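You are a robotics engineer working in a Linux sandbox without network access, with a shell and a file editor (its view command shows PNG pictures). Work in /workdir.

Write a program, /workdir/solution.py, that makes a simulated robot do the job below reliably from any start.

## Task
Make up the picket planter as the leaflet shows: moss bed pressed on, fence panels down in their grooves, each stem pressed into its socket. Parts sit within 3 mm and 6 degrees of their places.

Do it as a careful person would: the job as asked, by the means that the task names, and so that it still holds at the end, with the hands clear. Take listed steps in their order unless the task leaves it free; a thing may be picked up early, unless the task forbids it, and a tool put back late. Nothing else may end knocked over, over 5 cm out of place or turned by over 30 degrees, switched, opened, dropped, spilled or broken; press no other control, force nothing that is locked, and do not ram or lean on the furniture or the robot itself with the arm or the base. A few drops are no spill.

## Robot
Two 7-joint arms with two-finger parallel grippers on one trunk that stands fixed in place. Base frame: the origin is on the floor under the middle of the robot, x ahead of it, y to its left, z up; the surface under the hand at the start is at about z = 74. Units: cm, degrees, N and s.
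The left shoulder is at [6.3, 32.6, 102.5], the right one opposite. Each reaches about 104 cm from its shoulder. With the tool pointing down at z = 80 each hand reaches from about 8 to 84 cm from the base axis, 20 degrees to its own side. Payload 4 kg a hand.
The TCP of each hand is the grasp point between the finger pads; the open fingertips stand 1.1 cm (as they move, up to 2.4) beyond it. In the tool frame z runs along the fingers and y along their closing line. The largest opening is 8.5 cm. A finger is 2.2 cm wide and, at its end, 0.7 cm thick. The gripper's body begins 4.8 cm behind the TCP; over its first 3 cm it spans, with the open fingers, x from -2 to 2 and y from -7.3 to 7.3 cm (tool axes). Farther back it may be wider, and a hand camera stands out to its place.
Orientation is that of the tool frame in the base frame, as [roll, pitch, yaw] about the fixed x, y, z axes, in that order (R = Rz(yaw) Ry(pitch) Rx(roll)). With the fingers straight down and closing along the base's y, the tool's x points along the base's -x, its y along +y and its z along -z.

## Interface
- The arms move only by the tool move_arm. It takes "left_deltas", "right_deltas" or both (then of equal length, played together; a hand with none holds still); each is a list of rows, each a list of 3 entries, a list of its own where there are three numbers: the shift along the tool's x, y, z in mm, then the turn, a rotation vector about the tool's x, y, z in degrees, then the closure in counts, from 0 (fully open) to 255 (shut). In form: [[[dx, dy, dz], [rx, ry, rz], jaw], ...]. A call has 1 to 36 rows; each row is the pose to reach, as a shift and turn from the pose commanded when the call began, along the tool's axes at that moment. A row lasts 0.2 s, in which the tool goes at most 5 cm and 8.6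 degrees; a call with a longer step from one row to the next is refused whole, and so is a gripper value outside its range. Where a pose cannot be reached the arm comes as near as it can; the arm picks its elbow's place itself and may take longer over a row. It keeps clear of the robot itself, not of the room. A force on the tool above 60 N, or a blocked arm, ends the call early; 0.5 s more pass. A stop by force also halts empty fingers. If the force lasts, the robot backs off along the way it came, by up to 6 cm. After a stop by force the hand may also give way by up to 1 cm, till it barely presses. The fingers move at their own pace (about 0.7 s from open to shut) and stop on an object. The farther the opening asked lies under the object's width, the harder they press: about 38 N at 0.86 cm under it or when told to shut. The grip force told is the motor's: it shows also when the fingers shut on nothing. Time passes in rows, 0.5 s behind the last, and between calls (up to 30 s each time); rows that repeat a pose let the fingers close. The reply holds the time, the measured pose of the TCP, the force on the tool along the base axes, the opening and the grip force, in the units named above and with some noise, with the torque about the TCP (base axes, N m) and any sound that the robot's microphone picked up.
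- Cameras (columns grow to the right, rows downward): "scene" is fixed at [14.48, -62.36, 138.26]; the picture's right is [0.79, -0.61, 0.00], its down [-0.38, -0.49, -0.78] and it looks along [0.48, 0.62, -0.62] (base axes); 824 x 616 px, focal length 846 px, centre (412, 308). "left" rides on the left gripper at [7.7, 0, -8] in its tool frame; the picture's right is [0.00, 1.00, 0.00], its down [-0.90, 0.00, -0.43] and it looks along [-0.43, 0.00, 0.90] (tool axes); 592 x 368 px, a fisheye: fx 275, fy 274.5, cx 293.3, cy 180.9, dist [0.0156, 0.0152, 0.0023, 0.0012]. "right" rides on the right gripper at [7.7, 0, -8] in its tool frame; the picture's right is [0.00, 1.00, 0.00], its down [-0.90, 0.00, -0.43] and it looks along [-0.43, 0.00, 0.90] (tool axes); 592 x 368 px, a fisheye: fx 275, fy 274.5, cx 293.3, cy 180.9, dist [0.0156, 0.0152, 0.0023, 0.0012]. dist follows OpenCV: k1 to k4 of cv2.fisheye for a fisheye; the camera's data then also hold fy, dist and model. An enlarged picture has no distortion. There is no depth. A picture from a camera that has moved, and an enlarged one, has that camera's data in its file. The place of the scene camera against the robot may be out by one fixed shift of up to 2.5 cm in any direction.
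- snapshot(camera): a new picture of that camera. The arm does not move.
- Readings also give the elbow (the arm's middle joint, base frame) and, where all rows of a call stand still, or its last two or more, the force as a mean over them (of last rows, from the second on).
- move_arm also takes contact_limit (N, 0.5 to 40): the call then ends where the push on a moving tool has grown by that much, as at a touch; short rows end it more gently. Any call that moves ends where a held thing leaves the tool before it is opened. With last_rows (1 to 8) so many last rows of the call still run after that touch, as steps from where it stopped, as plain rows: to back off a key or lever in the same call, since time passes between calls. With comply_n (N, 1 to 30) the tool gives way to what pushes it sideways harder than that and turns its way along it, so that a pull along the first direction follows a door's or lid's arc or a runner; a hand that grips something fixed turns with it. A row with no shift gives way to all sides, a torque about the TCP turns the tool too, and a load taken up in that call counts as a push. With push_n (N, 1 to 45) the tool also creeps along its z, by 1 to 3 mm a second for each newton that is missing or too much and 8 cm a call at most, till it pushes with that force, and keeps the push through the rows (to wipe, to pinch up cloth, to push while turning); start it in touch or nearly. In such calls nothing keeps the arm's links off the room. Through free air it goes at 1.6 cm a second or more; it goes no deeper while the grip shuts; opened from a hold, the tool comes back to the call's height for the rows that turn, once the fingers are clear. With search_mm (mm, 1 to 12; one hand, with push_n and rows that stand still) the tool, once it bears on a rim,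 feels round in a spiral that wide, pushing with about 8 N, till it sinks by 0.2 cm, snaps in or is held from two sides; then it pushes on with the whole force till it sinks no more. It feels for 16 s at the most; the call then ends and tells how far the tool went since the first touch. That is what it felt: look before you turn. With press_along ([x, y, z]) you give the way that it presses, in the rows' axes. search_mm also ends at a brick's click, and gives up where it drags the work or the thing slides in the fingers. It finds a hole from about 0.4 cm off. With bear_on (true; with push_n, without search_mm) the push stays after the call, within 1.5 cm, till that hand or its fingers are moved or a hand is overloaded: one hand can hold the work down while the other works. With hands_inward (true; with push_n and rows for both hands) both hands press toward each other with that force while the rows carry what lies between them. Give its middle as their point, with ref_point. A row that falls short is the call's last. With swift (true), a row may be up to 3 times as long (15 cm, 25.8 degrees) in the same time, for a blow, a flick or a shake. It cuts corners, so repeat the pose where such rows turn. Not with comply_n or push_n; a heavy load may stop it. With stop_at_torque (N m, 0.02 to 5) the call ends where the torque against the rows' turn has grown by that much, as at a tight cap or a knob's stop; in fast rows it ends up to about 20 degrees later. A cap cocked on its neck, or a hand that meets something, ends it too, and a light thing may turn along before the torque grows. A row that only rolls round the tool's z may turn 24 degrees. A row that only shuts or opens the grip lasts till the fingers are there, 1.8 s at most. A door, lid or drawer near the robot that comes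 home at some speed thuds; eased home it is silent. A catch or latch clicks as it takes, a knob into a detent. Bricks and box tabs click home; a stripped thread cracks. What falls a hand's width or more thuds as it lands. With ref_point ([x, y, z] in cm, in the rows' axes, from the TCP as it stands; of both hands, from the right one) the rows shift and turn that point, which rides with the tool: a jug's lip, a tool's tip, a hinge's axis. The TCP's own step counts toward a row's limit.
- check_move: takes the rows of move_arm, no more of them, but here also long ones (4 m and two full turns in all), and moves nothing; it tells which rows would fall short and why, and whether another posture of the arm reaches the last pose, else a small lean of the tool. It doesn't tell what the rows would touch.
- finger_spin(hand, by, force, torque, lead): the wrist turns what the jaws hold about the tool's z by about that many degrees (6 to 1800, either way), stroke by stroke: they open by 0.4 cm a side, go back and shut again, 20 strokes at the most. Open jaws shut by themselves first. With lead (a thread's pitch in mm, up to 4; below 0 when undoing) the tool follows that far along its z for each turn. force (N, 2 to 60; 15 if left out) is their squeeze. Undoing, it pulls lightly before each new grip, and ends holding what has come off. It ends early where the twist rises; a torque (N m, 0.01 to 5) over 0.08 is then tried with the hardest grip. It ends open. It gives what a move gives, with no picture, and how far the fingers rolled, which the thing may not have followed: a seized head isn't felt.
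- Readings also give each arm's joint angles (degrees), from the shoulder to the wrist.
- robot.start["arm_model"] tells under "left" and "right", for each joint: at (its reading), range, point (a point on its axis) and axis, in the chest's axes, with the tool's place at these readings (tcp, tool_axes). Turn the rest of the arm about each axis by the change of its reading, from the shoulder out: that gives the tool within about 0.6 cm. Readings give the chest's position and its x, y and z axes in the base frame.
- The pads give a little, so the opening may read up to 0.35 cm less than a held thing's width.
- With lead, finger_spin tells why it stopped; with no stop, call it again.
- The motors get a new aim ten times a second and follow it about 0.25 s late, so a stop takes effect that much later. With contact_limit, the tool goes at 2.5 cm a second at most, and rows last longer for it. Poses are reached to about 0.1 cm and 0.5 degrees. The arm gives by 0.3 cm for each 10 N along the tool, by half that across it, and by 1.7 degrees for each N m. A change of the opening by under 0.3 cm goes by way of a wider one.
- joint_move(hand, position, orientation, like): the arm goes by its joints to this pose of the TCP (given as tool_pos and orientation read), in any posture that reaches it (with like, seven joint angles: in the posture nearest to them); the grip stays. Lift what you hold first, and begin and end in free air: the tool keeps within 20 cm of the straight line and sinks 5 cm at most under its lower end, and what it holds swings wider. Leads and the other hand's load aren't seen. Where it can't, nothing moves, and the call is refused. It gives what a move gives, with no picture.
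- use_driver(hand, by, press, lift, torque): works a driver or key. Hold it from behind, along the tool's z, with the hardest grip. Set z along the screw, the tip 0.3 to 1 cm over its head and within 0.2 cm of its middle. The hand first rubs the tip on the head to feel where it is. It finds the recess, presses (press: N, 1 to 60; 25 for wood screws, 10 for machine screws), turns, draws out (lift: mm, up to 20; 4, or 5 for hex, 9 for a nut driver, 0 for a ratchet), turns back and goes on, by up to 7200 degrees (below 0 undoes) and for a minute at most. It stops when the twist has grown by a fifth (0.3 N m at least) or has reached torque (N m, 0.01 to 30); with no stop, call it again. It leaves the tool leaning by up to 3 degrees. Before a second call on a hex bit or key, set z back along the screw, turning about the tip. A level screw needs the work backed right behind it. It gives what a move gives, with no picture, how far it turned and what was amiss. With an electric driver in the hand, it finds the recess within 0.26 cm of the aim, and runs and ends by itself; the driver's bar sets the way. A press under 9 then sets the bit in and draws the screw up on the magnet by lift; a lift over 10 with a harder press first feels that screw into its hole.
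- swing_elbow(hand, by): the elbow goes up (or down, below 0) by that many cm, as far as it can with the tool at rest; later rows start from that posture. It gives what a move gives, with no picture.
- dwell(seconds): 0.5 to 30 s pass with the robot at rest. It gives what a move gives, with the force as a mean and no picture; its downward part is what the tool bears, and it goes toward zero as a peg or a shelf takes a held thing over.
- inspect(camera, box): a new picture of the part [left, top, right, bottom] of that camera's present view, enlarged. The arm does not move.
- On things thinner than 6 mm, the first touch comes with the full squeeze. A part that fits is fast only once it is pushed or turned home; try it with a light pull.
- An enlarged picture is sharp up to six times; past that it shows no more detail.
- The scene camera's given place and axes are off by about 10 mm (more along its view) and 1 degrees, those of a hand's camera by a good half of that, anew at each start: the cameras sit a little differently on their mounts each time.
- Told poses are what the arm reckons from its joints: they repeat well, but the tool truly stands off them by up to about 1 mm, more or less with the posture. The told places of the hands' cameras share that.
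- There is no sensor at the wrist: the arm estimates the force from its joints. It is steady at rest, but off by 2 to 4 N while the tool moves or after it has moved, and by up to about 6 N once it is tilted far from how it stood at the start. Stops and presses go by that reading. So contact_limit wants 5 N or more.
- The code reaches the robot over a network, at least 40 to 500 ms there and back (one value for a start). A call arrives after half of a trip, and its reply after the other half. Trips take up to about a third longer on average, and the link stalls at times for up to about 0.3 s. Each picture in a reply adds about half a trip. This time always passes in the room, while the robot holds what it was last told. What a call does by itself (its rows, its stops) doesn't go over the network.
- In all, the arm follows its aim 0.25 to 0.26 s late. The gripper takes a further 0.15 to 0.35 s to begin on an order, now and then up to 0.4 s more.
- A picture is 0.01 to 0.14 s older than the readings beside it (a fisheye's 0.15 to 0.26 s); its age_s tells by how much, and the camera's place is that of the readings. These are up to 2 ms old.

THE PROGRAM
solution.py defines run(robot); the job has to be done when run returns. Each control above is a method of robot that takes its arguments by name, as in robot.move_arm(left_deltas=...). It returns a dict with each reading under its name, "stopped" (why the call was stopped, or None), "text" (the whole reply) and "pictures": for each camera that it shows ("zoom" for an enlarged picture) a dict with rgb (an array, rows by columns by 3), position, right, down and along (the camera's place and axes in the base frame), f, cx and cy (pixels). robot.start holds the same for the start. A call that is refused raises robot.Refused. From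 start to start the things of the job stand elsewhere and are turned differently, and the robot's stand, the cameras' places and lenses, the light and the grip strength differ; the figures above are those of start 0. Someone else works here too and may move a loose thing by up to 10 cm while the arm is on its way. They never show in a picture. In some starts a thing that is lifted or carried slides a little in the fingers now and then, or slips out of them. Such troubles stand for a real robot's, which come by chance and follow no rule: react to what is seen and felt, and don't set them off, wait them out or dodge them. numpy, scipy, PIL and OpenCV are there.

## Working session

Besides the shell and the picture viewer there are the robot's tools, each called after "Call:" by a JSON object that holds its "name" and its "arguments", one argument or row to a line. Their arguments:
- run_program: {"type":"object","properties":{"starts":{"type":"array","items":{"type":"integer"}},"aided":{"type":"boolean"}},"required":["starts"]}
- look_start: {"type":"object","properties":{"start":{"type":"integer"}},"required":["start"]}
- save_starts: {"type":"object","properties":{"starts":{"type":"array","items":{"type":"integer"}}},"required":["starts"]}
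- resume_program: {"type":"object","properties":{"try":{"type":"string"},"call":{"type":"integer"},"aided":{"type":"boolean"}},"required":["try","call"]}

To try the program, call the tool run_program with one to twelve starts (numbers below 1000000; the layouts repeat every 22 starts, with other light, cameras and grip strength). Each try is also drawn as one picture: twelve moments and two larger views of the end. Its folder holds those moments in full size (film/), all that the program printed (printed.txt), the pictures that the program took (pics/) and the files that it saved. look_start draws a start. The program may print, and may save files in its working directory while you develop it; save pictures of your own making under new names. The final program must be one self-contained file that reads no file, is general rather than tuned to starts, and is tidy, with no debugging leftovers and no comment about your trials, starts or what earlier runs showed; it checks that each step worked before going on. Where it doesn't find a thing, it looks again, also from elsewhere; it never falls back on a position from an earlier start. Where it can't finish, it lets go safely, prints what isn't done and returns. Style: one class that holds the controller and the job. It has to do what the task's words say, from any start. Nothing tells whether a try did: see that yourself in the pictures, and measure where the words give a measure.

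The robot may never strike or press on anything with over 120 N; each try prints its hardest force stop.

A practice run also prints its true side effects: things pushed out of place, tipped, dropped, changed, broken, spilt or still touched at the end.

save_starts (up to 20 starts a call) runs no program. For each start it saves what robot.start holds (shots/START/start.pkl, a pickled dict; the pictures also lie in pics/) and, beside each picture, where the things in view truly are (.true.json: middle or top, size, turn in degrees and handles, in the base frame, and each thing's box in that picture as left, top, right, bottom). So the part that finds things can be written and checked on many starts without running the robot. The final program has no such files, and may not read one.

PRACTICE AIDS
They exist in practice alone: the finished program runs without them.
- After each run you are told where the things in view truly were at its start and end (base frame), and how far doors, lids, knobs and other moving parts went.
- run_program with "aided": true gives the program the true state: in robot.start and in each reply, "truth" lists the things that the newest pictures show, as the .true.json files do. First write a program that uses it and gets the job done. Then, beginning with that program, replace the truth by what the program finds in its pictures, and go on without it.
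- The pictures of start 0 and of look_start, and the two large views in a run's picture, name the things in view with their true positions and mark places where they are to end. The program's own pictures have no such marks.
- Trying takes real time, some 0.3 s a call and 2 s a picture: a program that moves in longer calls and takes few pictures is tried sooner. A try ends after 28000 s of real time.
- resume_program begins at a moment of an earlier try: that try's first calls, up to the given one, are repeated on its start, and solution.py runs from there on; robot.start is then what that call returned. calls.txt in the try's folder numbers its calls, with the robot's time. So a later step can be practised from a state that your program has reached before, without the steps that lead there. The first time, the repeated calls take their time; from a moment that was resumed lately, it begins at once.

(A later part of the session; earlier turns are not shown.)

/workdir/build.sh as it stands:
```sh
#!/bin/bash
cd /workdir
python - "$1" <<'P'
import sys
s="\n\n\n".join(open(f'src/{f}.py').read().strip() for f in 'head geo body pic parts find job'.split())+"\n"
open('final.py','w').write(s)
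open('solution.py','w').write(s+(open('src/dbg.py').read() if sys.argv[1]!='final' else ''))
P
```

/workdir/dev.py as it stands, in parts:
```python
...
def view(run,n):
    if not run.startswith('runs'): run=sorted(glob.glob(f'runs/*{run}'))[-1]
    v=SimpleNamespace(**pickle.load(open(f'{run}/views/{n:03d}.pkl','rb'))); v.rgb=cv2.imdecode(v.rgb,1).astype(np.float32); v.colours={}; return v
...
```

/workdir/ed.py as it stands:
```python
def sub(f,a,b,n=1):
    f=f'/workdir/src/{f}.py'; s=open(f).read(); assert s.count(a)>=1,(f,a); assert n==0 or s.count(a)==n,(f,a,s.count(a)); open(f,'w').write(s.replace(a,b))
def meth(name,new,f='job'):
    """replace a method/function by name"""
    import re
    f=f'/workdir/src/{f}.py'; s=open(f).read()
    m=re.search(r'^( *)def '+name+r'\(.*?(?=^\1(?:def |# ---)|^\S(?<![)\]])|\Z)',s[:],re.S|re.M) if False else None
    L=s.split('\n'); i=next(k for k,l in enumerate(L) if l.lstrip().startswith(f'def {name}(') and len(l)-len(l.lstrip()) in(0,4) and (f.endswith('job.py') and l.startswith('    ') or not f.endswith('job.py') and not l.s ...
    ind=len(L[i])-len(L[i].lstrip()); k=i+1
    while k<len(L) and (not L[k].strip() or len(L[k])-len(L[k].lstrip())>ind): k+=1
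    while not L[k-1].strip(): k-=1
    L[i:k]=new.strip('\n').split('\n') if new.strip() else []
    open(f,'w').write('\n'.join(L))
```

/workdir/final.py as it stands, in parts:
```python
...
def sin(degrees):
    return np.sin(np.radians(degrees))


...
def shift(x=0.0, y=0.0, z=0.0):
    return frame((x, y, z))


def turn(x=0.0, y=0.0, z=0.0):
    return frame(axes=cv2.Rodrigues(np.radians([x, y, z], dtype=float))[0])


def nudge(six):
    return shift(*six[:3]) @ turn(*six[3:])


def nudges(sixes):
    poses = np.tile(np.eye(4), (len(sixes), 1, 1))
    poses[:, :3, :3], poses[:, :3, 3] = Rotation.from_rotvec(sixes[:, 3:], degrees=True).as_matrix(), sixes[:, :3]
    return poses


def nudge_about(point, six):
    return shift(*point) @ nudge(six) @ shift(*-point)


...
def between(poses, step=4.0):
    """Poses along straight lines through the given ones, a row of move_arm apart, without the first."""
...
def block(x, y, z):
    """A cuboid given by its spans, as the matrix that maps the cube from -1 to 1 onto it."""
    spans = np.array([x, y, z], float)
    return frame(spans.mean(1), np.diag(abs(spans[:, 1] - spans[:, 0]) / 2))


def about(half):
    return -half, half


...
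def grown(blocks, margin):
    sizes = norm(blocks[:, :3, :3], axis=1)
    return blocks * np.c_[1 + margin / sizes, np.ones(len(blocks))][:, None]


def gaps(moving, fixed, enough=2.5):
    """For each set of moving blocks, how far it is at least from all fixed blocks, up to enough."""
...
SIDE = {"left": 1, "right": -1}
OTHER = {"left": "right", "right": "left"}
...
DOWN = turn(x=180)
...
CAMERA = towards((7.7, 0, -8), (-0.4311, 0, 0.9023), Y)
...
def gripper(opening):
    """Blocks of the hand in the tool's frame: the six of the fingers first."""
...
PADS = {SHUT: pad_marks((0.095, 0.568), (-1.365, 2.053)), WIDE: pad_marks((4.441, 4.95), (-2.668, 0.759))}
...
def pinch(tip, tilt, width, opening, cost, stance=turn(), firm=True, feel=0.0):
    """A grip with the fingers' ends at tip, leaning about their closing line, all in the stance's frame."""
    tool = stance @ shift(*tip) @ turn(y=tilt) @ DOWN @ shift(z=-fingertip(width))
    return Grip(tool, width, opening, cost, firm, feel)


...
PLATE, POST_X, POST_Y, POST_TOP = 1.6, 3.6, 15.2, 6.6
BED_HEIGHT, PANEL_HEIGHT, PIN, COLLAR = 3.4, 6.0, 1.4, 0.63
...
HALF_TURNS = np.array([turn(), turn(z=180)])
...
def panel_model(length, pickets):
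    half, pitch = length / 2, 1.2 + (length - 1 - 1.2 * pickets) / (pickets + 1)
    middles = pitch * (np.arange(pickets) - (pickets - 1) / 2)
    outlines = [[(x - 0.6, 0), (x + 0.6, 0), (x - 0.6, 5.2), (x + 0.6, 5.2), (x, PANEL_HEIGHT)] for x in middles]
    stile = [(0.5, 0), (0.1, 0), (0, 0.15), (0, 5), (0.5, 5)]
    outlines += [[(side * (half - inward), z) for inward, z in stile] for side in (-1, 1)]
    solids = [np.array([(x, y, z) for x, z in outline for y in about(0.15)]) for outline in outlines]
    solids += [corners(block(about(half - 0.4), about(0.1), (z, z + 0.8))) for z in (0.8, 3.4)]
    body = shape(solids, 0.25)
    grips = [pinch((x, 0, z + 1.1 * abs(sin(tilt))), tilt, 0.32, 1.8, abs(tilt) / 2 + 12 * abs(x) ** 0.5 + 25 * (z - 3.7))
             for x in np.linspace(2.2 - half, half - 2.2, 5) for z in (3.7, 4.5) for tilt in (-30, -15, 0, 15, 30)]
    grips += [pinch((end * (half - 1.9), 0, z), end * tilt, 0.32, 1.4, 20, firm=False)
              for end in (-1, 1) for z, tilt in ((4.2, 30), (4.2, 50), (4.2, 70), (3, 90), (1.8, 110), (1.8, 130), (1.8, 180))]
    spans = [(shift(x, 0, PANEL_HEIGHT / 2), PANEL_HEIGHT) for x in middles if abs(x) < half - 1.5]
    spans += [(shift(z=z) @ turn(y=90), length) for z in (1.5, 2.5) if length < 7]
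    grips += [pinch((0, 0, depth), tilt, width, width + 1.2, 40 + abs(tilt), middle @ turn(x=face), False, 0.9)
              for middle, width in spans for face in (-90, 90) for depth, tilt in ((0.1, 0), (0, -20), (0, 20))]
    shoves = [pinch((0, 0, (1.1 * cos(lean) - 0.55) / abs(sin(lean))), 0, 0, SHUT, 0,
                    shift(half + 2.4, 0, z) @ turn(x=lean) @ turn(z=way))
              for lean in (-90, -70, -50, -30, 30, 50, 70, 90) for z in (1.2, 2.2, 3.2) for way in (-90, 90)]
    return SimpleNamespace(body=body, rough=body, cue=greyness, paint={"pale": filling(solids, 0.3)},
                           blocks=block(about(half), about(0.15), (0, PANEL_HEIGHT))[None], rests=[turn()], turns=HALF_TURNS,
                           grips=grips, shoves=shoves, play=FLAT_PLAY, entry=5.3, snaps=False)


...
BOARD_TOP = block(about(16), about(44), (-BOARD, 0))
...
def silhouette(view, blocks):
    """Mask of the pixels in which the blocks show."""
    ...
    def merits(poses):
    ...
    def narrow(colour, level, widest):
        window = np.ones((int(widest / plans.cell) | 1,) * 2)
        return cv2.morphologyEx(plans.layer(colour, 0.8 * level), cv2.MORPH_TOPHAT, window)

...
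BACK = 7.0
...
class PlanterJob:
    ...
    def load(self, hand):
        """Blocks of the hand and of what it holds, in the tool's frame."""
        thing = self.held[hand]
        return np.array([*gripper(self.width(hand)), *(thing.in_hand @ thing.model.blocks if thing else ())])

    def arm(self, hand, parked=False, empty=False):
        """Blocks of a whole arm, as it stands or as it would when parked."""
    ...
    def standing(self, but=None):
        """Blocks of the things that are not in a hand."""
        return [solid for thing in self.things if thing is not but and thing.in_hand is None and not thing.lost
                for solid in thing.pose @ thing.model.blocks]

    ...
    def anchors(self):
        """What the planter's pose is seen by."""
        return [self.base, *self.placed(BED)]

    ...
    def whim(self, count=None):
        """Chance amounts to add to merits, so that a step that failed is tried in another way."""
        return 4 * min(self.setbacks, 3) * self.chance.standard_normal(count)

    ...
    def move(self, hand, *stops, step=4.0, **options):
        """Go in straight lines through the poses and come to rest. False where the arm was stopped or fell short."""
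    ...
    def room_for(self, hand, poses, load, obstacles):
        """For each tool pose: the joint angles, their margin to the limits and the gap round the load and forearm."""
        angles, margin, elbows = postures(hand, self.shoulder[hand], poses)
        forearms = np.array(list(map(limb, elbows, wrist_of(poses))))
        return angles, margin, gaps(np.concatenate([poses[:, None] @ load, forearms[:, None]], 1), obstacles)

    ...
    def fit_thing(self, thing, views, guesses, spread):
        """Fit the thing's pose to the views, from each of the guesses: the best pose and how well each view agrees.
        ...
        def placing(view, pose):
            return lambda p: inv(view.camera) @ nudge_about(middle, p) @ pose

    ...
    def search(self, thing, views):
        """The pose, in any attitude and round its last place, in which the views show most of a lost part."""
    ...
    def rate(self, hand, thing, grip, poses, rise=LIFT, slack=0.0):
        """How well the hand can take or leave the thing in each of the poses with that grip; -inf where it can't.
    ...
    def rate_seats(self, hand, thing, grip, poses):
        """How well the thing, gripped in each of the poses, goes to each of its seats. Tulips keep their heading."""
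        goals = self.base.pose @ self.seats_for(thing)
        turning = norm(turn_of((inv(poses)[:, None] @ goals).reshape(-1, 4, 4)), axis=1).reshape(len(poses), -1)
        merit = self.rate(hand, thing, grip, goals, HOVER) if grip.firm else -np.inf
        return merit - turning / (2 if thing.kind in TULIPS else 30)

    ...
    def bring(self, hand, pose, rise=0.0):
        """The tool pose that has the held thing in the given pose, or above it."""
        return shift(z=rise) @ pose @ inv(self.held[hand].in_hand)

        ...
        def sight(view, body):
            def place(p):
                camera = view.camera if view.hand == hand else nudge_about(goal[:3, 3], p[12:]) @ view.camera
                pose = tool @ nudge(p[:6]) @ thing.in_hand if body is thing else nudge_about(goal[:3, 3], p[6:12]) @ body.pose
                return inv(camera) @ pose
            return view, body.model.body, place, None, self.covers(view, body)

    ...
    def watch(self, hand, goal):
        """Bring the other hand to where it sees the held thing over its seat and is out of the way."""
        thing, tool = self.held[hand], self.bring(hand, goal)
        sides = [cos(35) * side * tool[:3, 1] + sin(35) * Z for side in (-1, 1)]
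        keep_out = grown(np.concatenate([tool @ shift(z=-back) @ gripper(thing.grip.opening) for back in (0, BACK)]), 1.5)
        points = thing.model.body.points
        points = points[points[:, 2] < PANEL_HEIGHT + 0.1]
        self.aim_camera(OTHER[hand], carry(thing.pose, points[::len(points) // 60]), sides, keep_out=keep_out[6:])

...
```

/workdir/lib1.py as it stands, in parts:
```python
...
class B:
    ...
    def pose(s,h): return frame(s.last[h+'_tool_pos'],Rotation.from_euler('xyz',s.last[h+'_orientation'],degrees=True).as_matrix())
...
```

```bash
cd /workdir && export OMP_NUM_THREADS=1; (python t5.py 'runs/01[89]*'; python t5.py 'runs/02*') | grep "=>" | sed 's/\[.*=>//' | cut -c1-120
```

```text
018_start48 20  True [0.66 0.68 0.61] d=[ 0.04  0.02 -0.06] yaw 0/0 tilt 34/34 7.9s
018_start48 41  True [0.   0.63 0.83] d=[-0.11 -0.14 -0.24] yaw -0/0 tilt 34/34 6.3s
018_start51 20  True [0.51 0.8  0.87] d=[-0.09 -0.   -0.2 ] yaw -0/0 tilt 2/2 7.6s
018_start51 36  True [0.71 0.82 0.25] d=[ 0.04 -0.19 -0.1 ] yaw -2/-2 tilt 91/90 11.5s
018_start64 33  True [0.83 0.58 0.58] d=[  5.12 -39.59   3.04] yaw -4/-90 tilt 91/0 9.9s
018_start64 49  False [0.27 0.23 0.27] d=[  1.35 -44.96   3.09] yaw -2/-90 tilt 60/0 9.5s
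019_start48 23  True [0.09 0.78 0.79] d=[ 0.02 -0.21 -0.05] yaw -11/-11 tilt 89/90 10.3s
019_start48 95  True [0.81 0.8  0.79] d=[ 0.01 -0.17 -0.01] yaw 1/1 tilt 90/90 11.1s
019_start48 141  True [0.85 0.76 0.82] d=[-0.16  0.02  0.03] yaw 0/0 tilt 90/90 10.5s
019_start51 23  True [0.93 0.77 0.55] d=[ 0.09  0.08 -0.16] yaw -0/0 tilt 51/51 11.8s
019_start51 103  True [0.81 0.5  0.46] d=[-0.04 -0.1  -0.02] yaw 8/8 tilt 90/90 12.9s
019_start64 23  True [0.58 0.52 0.66] d=[ 0.01  0.09 -0.13] yaw -3/-3 tilt 0/0 8.2s
019_start64 49  True [0.76 0.95 0.84] d=[-0.    0.08 -0.04] yaw -2/-2 tilt 11/11 7.9s
019_start64 73  True [0.78 0.79 0.82] d=[ 0.05  0.14 -0.2 ] yaw -0/0 tilt 4/4 8.8s
019_start64 92  True [0.8  0.86 0.74] d=[0.06 0.13 0.02] yaw -1/-1 tilt 90/90 14.2s
019_start64 111  False [0.41 0.35 0.3 ] d=[-0.12 -0.8  -3.6 ] yaw 83/-90 tilt 32/0 7.8s
019_start74 23  True [0.69 0.75 0.77] d=[-0.1  -0.17 -0.01] yaw -1/-2 tilt 90/90 13.2s
019_start74 42  True [0.78 0.55 0.73] d=[-0.12  0.06 -0.23] yaw 90/89 tilt 9/9 8.2s
020_start75 43  True [0.71 0.77 0.79] d=[-0.11 -0.19 -0.26] yaw 1/0 tilt 2/2 5.5s
020_start75 62  True [0.69 0.86 0.84] d=[-0.06  0.04 -0.08] yaw 0/0 tilt 4/4 5.6s
020_start75 81  True [0.67 0.6  0.68] d=[-0.17  0.06 -0.19] yaw 29/29 tilt 88/88 12.3s
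020_start75 150  True [0.64 0.78] d=[ 0.01  0.01 -0.07] yaw -61/-70 tilt 83/83 6.3s
020_start80 20  True [0.39 0.86] d=[ 0.07  0.1  -0.01] yaw 0/-90 tilt 0/0 4.2s
020_start80 40  True [0.65 0.82 0.75] d=[-0.12  0.02 -0.29] yaw 0/0 tilt 0/0 7.7s
020_start82 85  True [0.83 0.65] d=[0.07 0.02 0.01] yaw -66/4 tilt 84/83 5.3s
021_start76 20  True [0.98 0.52] d=[-0.09 -0.08  0.08] yaw 0/-90 tilt 1/0 3.8s
021_start76 108  True [0.88 0.57 0.68] d=[-0.15  0.18  0.08] yaw 0/0 tilt 69/68 10.9s
021_start76 127  True [0.69 0.78 0.73] d=[-0.02  0.07 -0.07] yaw -31/-31 tilt 90/90 12.2s
021_start78 20  True [0.7  0.98] d=[-0.04 -0.04 -0.05] yaw -12/78 tilt 0/0 3.8s
021_start78 77  True [0.46 0.81 0.35] d=[-0.08 -0.05 -0.1 ] yaw -13/-14 tilt 90/90 9.7s
021_start78 103  True [0.77 0.62 0.47] d=[-0.02  0.09 -0.09] yaw 5/5 tilt 90/90 11.5s
021_start78 129  True [0.63 0.61] d=[ 0.04  0.02 -0.09] yaw -15/-21 tilt 86/86 6.9s
021_start78 149  True [0.65 0.59] d=[-0.05  0.15 -0.01] yaw -1/-10 tilt 85/87 6.6s
021_start81 20  True [0.93 0.82] d=[-0.07  0.11 -0.27] yaw 0/-90 tilt 0/0 4.6s
021_start81 60  True [0.6  0.8  0.73] d=[-0.15 -0.1  -0.26] yaw -32/-87 tilt 90/90 11.2s
021_start81 86  True [0.7  0.6  0.47] d=[ 0.07  0.02 -0.04] yaw 84/84 tilt 90/90 12.7s
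021_start81 112  True [0.51 0.6 ] d=[ 0.01  0.11 -0.15] yaw 24/55 tilt 96/96 6.8s
021_start81 144  True [0.76 0.65] d=[-0.06  0.04 -0.08] yaw -50/79 tilt 20/19 4.7s
021_start81 166  True [0.65 0.79] d=[-0.08  0.02 -0.1 ] yaw -28/79 tilt 83/82 5.7s
021_start81 183  True [0.66 0.78] d=[-0.04 -0.03 -0.26] yaw 16/-63 tilt 77/79 5.6s
021_start81 227  True [0.69 0.83] d=[-0.15 -0.03 -0.03] yaw -27/-81 tilt 83/83 6.2s
021_start81 247  True [0.53 0.48] d=[0.02 0.03 0.05] yaw 36/-90 tilt 86/86 6.7s
021_start81 283  True [0.59 0.56] d=[-0.03  0.   -0.13] yaw -58/-25 tilt 98/97 6.8s
```

```bash
cd /workdir && ./build.sh && awk 'length>125 {print FILENAME": "FNR": "length}' src/{head,geo,body,pic,parts,find,job}.py; python -m pyflakes final.py 2>&1 | head; python - <<'E'
import ast,re
s=open('final.py').read(); t=ast.parse(s)
names=[n.name for n in ast.walk(t) if isinstance(n,(ast.FunctionDef,ast.ClassDef))]
for n in t.body:
    if isinstance(n,ast.Assign): names+=[x.id for x in ast.walk(n.targets[0]) if isinstance(x,ast.Name)]
    if isinstance(n,(ast.Import,ast.ImportFrom)): names+=[a.asname or a.name for a in n.names]
print([n for n in names if len(re.findall(r'\b'+n+r'\b',s))<2])
E
head -30 fake.py
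```

```text
src/parts.py: 38: 136
src/parts.py: 74: 127
src/job.py: 64: 126
src/job.py: 165: 127
src/job.py: 240: 126
src/job.py: 258: 132
src/job.py: 281: 129
src/job.py: 318: 131
src/job.py: 399: 128
src/job.py: 432: 130
src/job.py: 495: 134
src/job.py: 557: 126
src/job.py: 581: 127
src/job.py: 671: 126
src/job.py: 675: 128
python3.13: No module named pyflakes
['__init__']
from dev import *
class Fake(PlanterJob):
    def __init__(s,n,verbose=False,seed=0):
        s.verbose=verbose; T=truth(n); s.t=0; s.calls=0; s.notes=[]; s.rng=np.random.default_rng(n+100*seed)
        start=pickle.load(open('shots/0/start.pkl','rb'))
        class R: pass
        r=R(); r.start=start; r.Refused=KeyError; super().__init__(r); s.readings=dict(start); s.readings['stopped']=None; s.T=T; s.n=n; s.seed=seed
    def put(s,hand,pose):
        q,m,e=postures(hand,s.shoulder[hand],pose[None]); R=s.readings
        R[hand+'_tool_pos']=pose[:3,3].copy(); R[hand+'_orientation']=Rotation.from_matrix(pose[:3,:3]).as_euler('xyz',degrees=True); R[hand+'_elbow']=e[0]; R[hand+'_joint angles']=q[0]
        w=s.opening[hand]
        if w==SHUT: w=s.held[hand].grip.width if s.held[hand] else s.want
        R[hand+'_gripper_width']=w; R['text']='heard: snap'; s.take_readings(R); return m[0]
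    want=0
    def command(s,hand,steps,**o):
        d=norm(np.diff(np.r_[[[0,0,0]],np.array(steps)[:,:3,3]],axis=0),axis=1)
        s.t+=(np.maximum(d/2.5,.2).sum() if o else .2*len(steps))+.65; s.calls+=1
        assert len(steps)<=36 and d.max()<5
        s.put(hand,s.tool(hand)@steps[-1])
    def swing(s,hand,goal): s.put(hand,goal); s.t+=5
    def look(s,hand,points=None): s.t+=.1; return SimpleNamespace(hand=hand)
    def fit_thing(s,thing,views,guesses,spread,*a,**k): return thing.pose,np.ones(len(views))
    def measure(s,hand,seat,leeway): s.t+=1; return s.base.pose@seat
    def press(s,hand,goal,force): s.move(hand,s.bring(hand,goal)); s.t+=5
    def grasp(s,thing,w):
        s.want=w.grip.width; s.notes.append(f"{thing.kind[0]}{w.hand[0].upper()}{w.merit:.0f}")
        if s.verbose: g=thing.pose@w.take@w.grip.tool; print(round(s.t),thing.kind,thing.pose[:3,3],w.hand,round(w.merit),g[:3,2],'w',w.grip.width,'cost',w.grip.cost)
        super().grasp(thing,w)
    def lay_down(s,hand): s.notes[-1]+='*'; super().lay_down(hand)
    def find_again(s,views):
```

```bash
cd /workdir && awk 'length>120 {print FILENAME":"FNR":"$0}' src/{head,geo,body,pic,parts,find,job}.py | sed 's/src\///' 
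```

```text
body.py:46:    """For each tool pose: joint angles with the elbow up, their margin to limits and dead points, and the elbow's place."""
parts.py:38:    blocks = [half @ block(x, y, (0, PLATE)) for half in HALF_TURNS for x, y in (((2.5, 4.6), about(16.2)), (about(2.5), (13.8, 16.2)))]
parts.py:58:                           blocks=block(about(2.5), about(13.8), (0, BED_HEIGHT))[None], rests=[turn()], turns=HALF_TURNS,
parts.py:71:    grips = [pinch((x, 0, z + 1.1 * abs(sin(tilt))), tilt, 0.32, 1.8, abs(tilt) / 2 + 12 * abs(x) ** 0.5 + 25 * (z - 3.7))
parts.py:74:              for end in (-1, 1) for z, tilt in ((4.2, 30), (4.2, 50), (4.2, 70), (3, 90), (1.8, 110), (1.8, 130), (1.8, 180))]
parts.py:83:                           blocks=block(about(half), about(0.15), (0, PANEL_HEIGHT))[None], rests=[turn()], turns=HALF_TURNS,
parts.py:113:    blocks = np.array([block(about(0.33), about(0.33), (0, PIN)), block(about(COLLAR), about(COLLAR), (PIN, 3.3)), *upper])
find.py:99:    """Slide a thing's coloured points, in each of the poses, over the ground plans: the best score and the pose there."""
job.py:64:        return np.array([*self.ground, *self.fixtures, *self.standing(but), *grown(self.arm(OTHER[hand], other_parked), 1.5)])
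job.py:74:        return [thing for thing in self.things[1:] if thing.seat is None and not thing.lost and kind in (None, thing.kind)]
job.py:154:        """The stops of the shortest free way to a tool pose, or None. Only straight up from its ends it may be narrow."""
job.py:156:        stops = [shift(z=rise) @ end for rise in (0, 2, 5, 12, 22) for end in ends] + [end @ shift(z=-8) for end in ends]
job.py:158:        stops += [shift(*12 * unit((self.shoulder[hand] - end[:3, 3])[:2]), rise) @ end for rise in (4, 14) for end in ends]
job.py:159:        stops += [towards(end[:3, 3] + rise * Z, -Z, end[:3, 0] - 0.1 * end[:3, 2]) for rise in (10, 20) for end in ends]
job.py:160:        stops += [shift(48, SIDE[hand] * y, 108) @ turn(z=yaw) @ DOWN for y in (0, 35) for yaw in (-120, -60, 0, 60, 120)]
job.py:165:            angles, margin, gap = self.room_for(hand, np.array([stops[a], *between([stops[a], stops[b]], 2)]), load, obstacles)
job.py:240:        order = order[self.room_for(hand, poses[order], self.load(hand), np.array([*self.obstacles(hand), *keep_out]))[2] > 2]
job.py:258:            sights.append((view, PADS[opening], lambda p, lens=view.lens: inv(CAMERA @ nudge(p) @ lens), None, np.zeros((0, 4, 4))))
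job.py:281:                sights = [(view, model.rough if rough else model.body, placing(view, pose @ offset), rough and model.cue, covers)
job.py:318:            votes = [sum(self.fit_thing(thing, [view], [twin], spread)[1][0] for view in views) + twin[2, 2] / 8 for twin in twins]
job.py:361:        self.fixtures += [shift(*self.board[:2, 3]) @ block(about(80), (70 * side, 90 * side), (0, 200)) for side in (-1, 1)]
job.py:387:            masks = [mask * silhouette(view, grown(self.board @ BOARD_TOP[None], -0.5)) for view, mask in zip(views, masks)]
job.py:399:        seeds = shift(*middle) @ nudges(self.chance.normal(0, (6, 6, 0, 40, 40, 40), (count, 6))) @ shift(*-middle) @ thing.pose
job.py:415:        pose, _ = evolve(lambda poses: sum(merits(poses @ seat) for merits, seat in parts), seeds, spread / 2, self.chance)
job.py:426:        """Search for the parts that are lost or not seen where they were. One lost over a seat may have fallen into it."""
job.py:432:                for thing.pose in [*self.search(thing, views), *(seat for seat in seats if norm((seat - last)[:2, 3]) < 4), last]:
job.py:457:        tools, obstacles, blocks = poses @ grip.tool, self.obstacles(hand, thing, other_parked=True), gripper(grip.opening)
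job.py:495:        setters = [SimpleNamespace(hand=hand, grip=grip, merit=self.rate_seats(hand, thing, grip, thing.pose[None]).max() - grip.cost)
job.py:557:        least, most = (0.6 * grip.width, 1.4 * grip.width) if grip.firm else (min(0.6 * grip.width, 0.35), grip.opening - 0.2)
job.py:579:        """Push a panel along by its end, so that it comes clear of the one it leans on. False where there is no room."""
job.py:581:        ways = [SimpleNamespace(merit=self.rate(hand, thing, grip, thing.pose @ take @ stroke, slack=0.15).min() + self.whim(),
job.py:584:                if gaps(thing.pose @ take @ stroke[None, :] @ thing.model.blocks, np.array(self.standing(thing)))[0] > -0.4]
job.py:671:                pose = tool @ nudge(p[:6]) @ thing.in_hand if body is thing else nudge_about(goal[:3, 3], p[6:12]) @ body.pose
job.py:675:        part, planter = [sight(view, thing) for view in views], [sight(view, body) for view in views for body in self.anchors()]
job.py:683:            slid, _ = evolve(lambda slides: merits(tool @ slides @ thing.in_hand), swings, np.array(loose) / 2, self.chance)
job.py:703:        keep_out = grown(np.concatenate([tool @ shift(z=-back) @ gripper(thing.grip.opening) for back in (0, BACK)]), 1.5)
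job.py:766:            self.move(hand, self.bring(hand, goal, -0.05 * force if model.snaps else -0.1), step=0.07, contact_limit=force)
```

```bash
cd /workdir && cp -r src old/src_pre_tidy && python - <<'E'
from ed import *
sub('body','''"""For each tool pose: joint angles with the elbow up, their margin to limits and dead points, and the elbow's place."""''','''"""For each tool pose: joint angles with the elbow up, their margin to limits and dead points, and the elbow."""''')
sub('parts','''    blocks = [half @ block(x, y, (0, PLATE)) for half in HALF_TURNS for x, y in (((2.5, 4.6), about(16.2)), (about(2.5), (13.8, 16.2)))]
''','''    rims = ((2.5, 4.6), about(16.2)), (about(2.5), (13.8, 16.2))
    blocks = [half @ block(x, y, (0, PLATE)) for half in HALF_TURNS for x, y in rims]
''')
sub('parts','''                           blocks=block(about(2.5), about(13.8), (0, BED_HEIGHT))[None], rests=[turn()], turns=HALF_TURNS,
                           grips=grips, play''','''                           blocks=block(about(2.5), about(13.8), (0, BED_HEIGHT))[None], rests=[turn()],
                           turns=HALF_TURNS, grips=grips, play''')
sub('parts','''    grips = [pinch((x, 0, z + 1.1 * abs(sin(tilt))), tilt, 0.32, 1.8, abs(tilt) / 2 + 12 * abs(x) ** 0.5 + 25 * (z - 3.7))
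''','''    grips = [pinch((x, 0, z + 1.1 * abs(sin(tilt))), tilt, 0.32, 1.8,
                   abs(tilt) / 2 + 12 * abs(x) ** 0.5 + 25 * (z - 3.7))
''')
sub('parts','''    grips += [pinch((end * (half - 1.9), 0, z), end * tilt, 0.32, 1.4, 20, firm=False)
              for end in (-1, 1) for z, tilt in ((4.2, 30), (4.2, 50), (4.2, 70), (3, 90), (1.8, 110), (1.8, 130), (1.8, 180))]
''','''    round_the_end = (4.2, 30), (4.2, 50), (4.2, 70), (3, 90), (1.8, 110), (1.8, 130), (1.8, 180)
    grips += [pinch((end * (half - 1.9), 0, z), end * tilt, 0.32, 1.4, 20, firm=False)
              for end in (-1, 1) for z, tilt in round_the_end]
''')
sub('parts','''                           blocks=block(about(half), about(0.15), (0, PANEL_HEIGHT))[None], rests=[turn()], turns=HALF_TURNS,
                           grips=grips, shoves''','''                           blocks=block(about(half), about(0.15), (0, PANEL_HEIGHT))[None], rests=[turn()],
                           turns=HALF_TURNS, grips=grips, shoves''')
sub('parts','''    blocks = np.array([block(about(0.33), about(0.33), (0, PIN)), block(about(COLLAR), about(COLLAR), (PIN, 3.3)), *upper])
''','''    foot = [block(about(0.33), about(0.33), (0, PIN)), block(about(COLLAR), about(COLLAR), (PIN, 3.3))]
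    blocks = np.array(foot + upper)
''')
sub('find','''"""Slide a thing's coloured points, in each of the poses, over the ground plans: the best score and the pose there."""''','''"""Slide a thing's coloured points, in each of the poses, over the ground plans: the best score and its pose."""''')
sub('job','''        return np.array([*self.ground, *self.fixtures, *self.standing(but), *grown(self.arm(OTHER[hand], other_parked), 1.5)])
''','''        other_arm = grown(self.arm(OTHER[hand], other_parked), 1.5)
        return np.array([*self.ground, *self.fixtures, *self.standing(but), *other_arm])
''')
sub('job','''        return [thing for thing in self.things[1:] if thing.seat is None and not thing.lost and kind in (None, thing.kind)]
''','''        return [thing for thing in self.things[1:]
                if thing.seat is None and not thing.lost and kind in (None, thing.kind)]
''')
sub('job','''"""The stops of the shortest free way to a tool pose, or None. Only straight up from its ends it may be narrow."""''','''"""The stops of the shortest free way to a tool pose, or None. It may be narrow only right over its ends."""''')
sub('job','''        stops = [shift(z=rise) @ end for rise in (0, 2, 5, 12, 22) for end in ends] + [end @ shift(z=-8) for end in ends]
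''','''        stops = [shift(z=rise) @ end for rise in (0, 2, 5, 12, 22) for end in ends]
        stops += [end @ shift(z=-8) for end in ends]
''')
sub('job','''[:2]), rise) @ end for rise in (4, 14) for end in ends]''','''[:2]), rise) @ end
                  for rise in (4, 14) for end in ends]''')
sub('job','''0.1 * end[:3, 2]) for rise in (10, 20) for end in ends]''','''0.1 * end[:3, 2])
                  for rise in (10, 20) for end in ends]''')
sub('job','''@ DOWN for y in (0, 35) for yaw in (-120, -60, 0, 60, 120)]''','''@ DOWN for y in (0, 35) for yaw in range(-120, 121, 60)]''')
sub('job','''            angles, margin, gap = self.room_for(hand, np.array([stops[a], *between([stops[a], stops[b]], 2)]), load, obstacles)
''','''            path = np.array([stops[a], *between([stops[a], stops[b]], 2)])
            angles, margin, gap = self.room_for(hand, path, load, obstacles)
''')
sub('job','''        order = order[self.room_for(hand, poses[order], self.load(hand), np.array([*self.obstacles(hand), *keep_out]))[2] > 2]
''','''        room = self.room_for(hand, poses[order], self.load(hand), np.array([*self.obstacles(hand), *keep_out]))[2]
        order = order[room > 2]
''')
sub('job','''            sights.append((view, PADS[opening], lambda p, lens=view.lens: inv(CAMERA @ nudge(p) @ lens), None, np.zeros((0, 4, 4))))
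''','''            sights.append((view, PADS[opening], lambda p, lens=view.lens: inv(CAMERA @ nudge(p) @ lens),
                           None, np.zeros((0, 4, 4))))
''')
sub('job','''placing(view, pose @ offset), rough and model.cue, covers)
                          for view, model''','''placing(view, pose @ offset),
                           rough and model.cue, covers) for view, model''')
sub('job','''            votes = [sum(self.fit_thing(thing, [view], [twin], spread)[1][0] for view in views) + twin[2, 2] / 8 for twin in twins]
''','''            votes = [sum(self.fit_thing(thing, [view], [twin], spread)[1][0] for view in views) + twin[2, 2] / 8
                     for twin in twins]
''')
sub('job','''(0, 200)) for side in (-1, 1)]''','''(0, 200))
                          for side in (-1, 1)]''')
sub('job','''            masks = [mask * silhouette(view, grown(self.board @ BOARD_TOP[None], -0.5)) for view, mask in zip(views, masks)]
''','''            board = grown(self.board @ BOARD_TOP[None], -0.5)
            masks = [mask * silhouette(view, board) for view, mask in zip(views, masks)]
''')
sub('job','''        seeds = shift(*middle) @ nudges(self.chance.normal(0, (6, 6, 0, 40, 40, 40), (count, 6))) @ shift(*-middle) @ thing.pose
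''','''        tumbles = nudges(self.chance.normal(0, (6, 6, 0, 40, 40, 40), (count, 6)))
        seeds = shift(*middle) @ tumbles @ shift(*-middle) @ thing.pose
''')
sub('job','''for merits, seat in parts), seeds, spread / 2, self.chance)''','''for merits, seat in parts),
                         seeds, spread / 2, self.chance)''')
sub('job','''"""Search for the parts that are lost or not seen where they were. One lost over a seat may have fallen into it."""''','''"""Search for the parts that are lost or not seen where they were. One lost over a seat may now be in it."""''')
sub('job','''                for thing.pose in [*self.search(thing, views), *(seat for seat in seats if norm((seat - last)[:2, 3]) < 4), last]:
''','''                below = [seat for seat in seats if norm((seat - last)[:2, 3]) < 4]
                for thing.pose in [*self.search(thing, views), *below, last]:
''')
sub('job','''        tools, obstacles, blocks = poses @ grip.tool, self.obstacles(hand, thing, other_parked=True), gripper(grip.opening)
''','''        tools, blocks = poses @ grip.tool, gripper(grip.opening)
        obstacles = self.obstacles(hand, thing, other_parked=True)
''')
sub('job','''        setters = [SimpleNamespace(hand=hand, grip=grip, merit=self.rate_seats(hand, thing, grip, thing.pose[None]).max() - grip.cost)
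''','''        setters = [SimpleNamespace(merit=self.rate_seats(hand, thing, grip, thing.pose[None]).max() - grip.cost,
                                   hand=hand, grip=grip)
''')
sub('job','''        least, most = (0.6 * grip.width, 1.4 * grip.width) if grip.firm else (min(0.6 * grip.width, 0.35), grip.opening - 0.2)
''','''        least = 0.6 * grip.width if grip.firm else min(0.6 * grip.width, 0.35)
        most = 1.4 * grip.width if grip.firm else grip.opening - 0.2
''')
sub('job','''"""Push a panel along by its end, so that it comes clear of the one it leans on. False where there is no room."""''','''"""Push a panel along by its end, till it is clear of the one it leans on. False where there is no room."""''')
sub('job','''        ways = [SimpleNamespace(merit=self.rate(hand, thing, grip, thing.pose @ take @ stroke, slack=0.15).min() + self.whim(),
                                hand=hand, grip=grip, take=take)
                for hand, grip, take in product(SIDE, thing.model.shoves, HALF_TURNS)
                if gaps(thing.pose @ take @ stroke[None, :] @ thing.model.blocks, np.array(self.standing(thing)))[0] > -0.4]
''','''        ways, others = [], np.array(self.standing(thing))
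        for hand, grip, take in product(SIDE, thing.model.shoves, HALF_TURNS):
            poses = thing.pose @ take @ stroke
            if gaps(poses[None] @ thing.model.blocks, others)[0] > -0.4:
                merit = self.rate(hand, thing, grip, poses, slack=0.15).min() + self.whim()
                ways.append(SimpleNamespace(merit=merit, hand=hand, grip=grip, take=take))
''')
sub('job','''                pose = tool @ nudge(p[:6]) @ thing.in_hand if body is thing else nudge_about(goal[:3, 3], p[6:12]) @ body.pose
                return inv(camera) @ pose
''','''                if body is thing:
                    return inv(camera) @ tool @ nudge(p[:6]) @ thing.in_hand
                return inv(camera) @ nudge_about(goal[:3, 3], p[6:12]) @ body.pose
''')
sub('job','''        part, planter = [sight(view, thing) for view in views], [sight(view, body) for view in views for body in self.anchors()]
''','''        part = [sight(view, thing) for view in views]
        planter = [sight(view, body) for view in views for body in self.anchors()]
''')
sub('job','''merits(tool @ slides @ thing.in_hand), swings, np.array(loose) / 2, self.chance)''','''merits(tool @ slides @ thing.in_hand),
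                             swings, np.array(loose) / 2, self.chance)''')
sub('job','''        keep_out = grown(np.concatenate([tool @ shift(z=-back) @ gripper(thing.grip.opening) for back in (0, BACK)]), 1.5)
''','''        swept = np.concatenate([tool @ shift(z=-back) @ gripper(thing.grip.opening) for back in (0, BACK)])
''')
sub('job','keep_out=keep_out[6:])','keep_out=grown(swept[6:], 1.5))')
sub('job','''            self.move(hand, self.bring(hand, goal, -0.05 * force if model.snaps else -0.1), step=0.07, contact_limit=force)
''','''            beyond = 0.05 * force if model.snaps else 0.1
            self.move(hand, self.bring(hand, goal, -beyond), step=0.07, contact_limit=force)
''')
E
./build.sh; awk 'length>120 {print FILENAME":"FNR":"$0}' final.py; export OMP_NUM_THREADS=1; time python fake.py 2>&1 | cut -c1-170 | tail -25
```

```text
final.py:1439:        self.aim_camera(OTHER[hand], carry(thing.pose, points[::len(points) // 60]), sides, keep_out=grown(swept[6:], 1.5))
0 13 t=875 cpu=46 mR73(10,0) lL71(10,0) lL71(10,0) lL71(9,0) lL71(9,0) sL67(10,2) sL74(10,2) yR114(9,0) yR114(9,0) gR112* gR56(8,0) gR112* gL56(8,0) rR114(10,0) rR114(9,0
1 13 t=775 cpu=36 mR73(10,0) lL71(10,0) lL71(10,0) lL71(9,0) lL71(9,0) sL67(10,2) sR68(10,2) yR114(9,0) yR114(9,0) gL57(8,0) gR40(8,0) rR114(10,0) rR114(9,0)
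2 13 t=854 cpu=41 mR73(10,0) lL71(10,0) lL71(10,0) lL71(9,0) lL71(9,0) sL67(10,2) sL64(10,1) yR114(9,0) yR114(10,0) gR92* gR56(8,0) gR118* gL56(8,0) rR114(10,0) rR109(10,
3 13 t=860 cpu=39 mR71(10,0) lL71(10,0) lL61(9,1) lL71(9,1) lL66(9,2) sL67(10,2) sR68(10,2) yR114(9,0) yR114(10,0) gR108* gR56(8,0) gR108* gL56(8,0) rR114(10,0) rR114(9,0
4 13 t=865 cpu=41 mR73(10,0) lL71(10,0) lL71(10,0) lL71(9,0) lL71(9,0) sL67(10,2) sR68(10,2) yR114(9,0) yR114(9,0) gR91* gR56(8,0) gR124* gL56(8,0) rR114(10,0) rR114(9,0)
5 13 t=859 cpu=40 mL72(10,0) lL71(10,0) lL61(10,1) lL71(9,0) lL71(9,0) sL67(10,2) sR74(10,2) yR114(9,0) yR114(9,0) gR120* gL56(8,0) gR126* gR59(8,0) rR114(10,0) rR114(9,0
6 13 t=825 cpu=43 mL72(9,2) lL71(9,0) lL71(10,0) lL71(10,0) lL71(10,0) sL67(10,2) sL74(10,2) yR114(9,0) yR112(10,0) gR113* gR56(9,2) gR119* gL56(8,0) rR114(10,0) rR109(10
7 13 t=838 cpu=37 mL72(9,1) lL71(10,0) lL71(10,0) lL71(10,0) lL71(10,0) sL67(10,2) sR74(10,2) yR114(9,0) yR114(10,0) gL97* gL56(8,0) gR117* gR58(9,2) rR114(9,0) rR111(10,
8 13 t=846 cpu=37 mL73(10,2) lL71(9,0) lL71(10,0) lL71(10,0) lL71(10,0) sL67(10,2) sL74(10,2) yR114(9,0) yR112(10,0) gR103* gR56(9,2) gL100* gL56(8,0) rR114(10,0) rR109(1
9 13 t=883 cpu=41 mL64(10,1) lL71(10,0) lL61(9,1) lL71(9,1) lL66(9,2) sL67(10,2) sR68(10,2) yR114(9,0) yR114(10,0) gR111* gL56(8,0) gL90* gR56(8,0) rR114(10,0) rR114(9,0)
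10 13 t=880 cpu=37 mL73(10,0) lL71(10,0) lL71(9,0) lL71(10,0) lL71(9,0) sL67(10,2) sL74(10,2) yR114(9,0) yR114(9,0) gR110* gR56(9,2) gR125* gL56(8,0) rR114(10,0) rR114(9,
11 9 t=1301 cpu=26 mL73(10,0) lL71(9,0) lL71(9,0) lL71(10,0) lL71(9,0) sL67(10,2) sL74(10,2) yR114(9,0) yR114(9,0) [the grass tuft is not where it was seen] [the grass tu
12 13 t=863 cpu=37 mR73(10,0) lL71(10,0) lL61(9,1) lL71(9,1) lL66(9,2) sL67(10,2) sR68(10,2) yR114(9,0) yR114(10,0) gR103* gR108* gL56(8,0) gR56(8,0) rR114(10,0) rR114(9,
13 13 t=865 cpu=41 mL73(9,2) lL71(9,0) lL71(10,0) lL71(10,0) lL71(10,0) sL67(10,2) sL74(10,2) yR114(9,0) yR112(10,0) gR122* gL56(8,0) gR88* [the right hand has no free wa
14 13 t=870 cpu=37 mL65(10,1) lL71(10,0) lL50(10,0) lL71(10,0) lL65(10,0) sL67(10,2) sR58(10,1) yR114(9,0) yR114(10,0) gR98* gR96* gL55(8,0) gR56(8,0) rR114(10,0) rR109(1
15 13 t=871 cpu=39 mL73(9,1) lL71(9,0) lL71(9,0) lL71(10,0) lL71(10,0) sL67(10,2) sR74(10,2) yR114(9,0) yR114(9,0) gR123* gR56(8,0) gL117* gL56(8,0) rR114(10,0) rR114(9,0
16 13 t=809 cpu=37 mL73(9,2) lL71(9,0) lL71(10,0) lL71(10,0) lL71(10,0) sL67(10,2) sR74(10,2) yR114(9,0) yR114(10,0) gR46(9,2) gR130* gL56(8,0) rR114(9,0) rR111(10,0)
17 9 t=1028 cpu=22 mL57(10,0) lL71(10,1) lL61(10,0) lL71(10,0) lL71(10,0) sL67(10,2) sL64(10,1) yR114(10,0) yR108(10,0) [the grass tuft is not where it was seen] [the gra
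18 10 t=1105 cpu=26 mR73(10,0) lL71(10,0) lL61(9,1) lL71(9,1) lL66(9,2) sL67(10,2) sR68(10,2) yR114(9,0) yR114(10,0) gR123* gR59(8,0) [the grass tuft is not where it was 
19 13 t=829 cpu=35 mL73(10,0) lL71(10,0) lL71(10,0) lL71(9,0) lL71(9,0) sL67(10,2) sL74(10,2) yR114(9,0) yR114(9,0) gR32(8,0) gR130* gL56(8,0) rR114(10,0) rR114(9,0)
20 13 t=845 cpu=41 mR73(10,0) lL71(9,0) lL71(9,0) lL71(10,0) lL71(10,0) sL67(10,2) sR74(10,2) yR114(9,0) yR114(9,0) gR114* gR59(8,0) gR125* gL56(8,0) rR114(10,0) rR114(9,
21 13 t=827 cpu=38 mL73(10,0) lL71(10,0) lL71(10,0) lL71(9,0) lL71(9,0) sL67(10,2) sL74(10,2) yR114(9,0) yR114(9,0) gR113* gR56(8,0) gL43(9,0) rR114(10,0) rR114(9,0)
real	6m53.920s
user	13m16.757s
sys	0m8.456s
```

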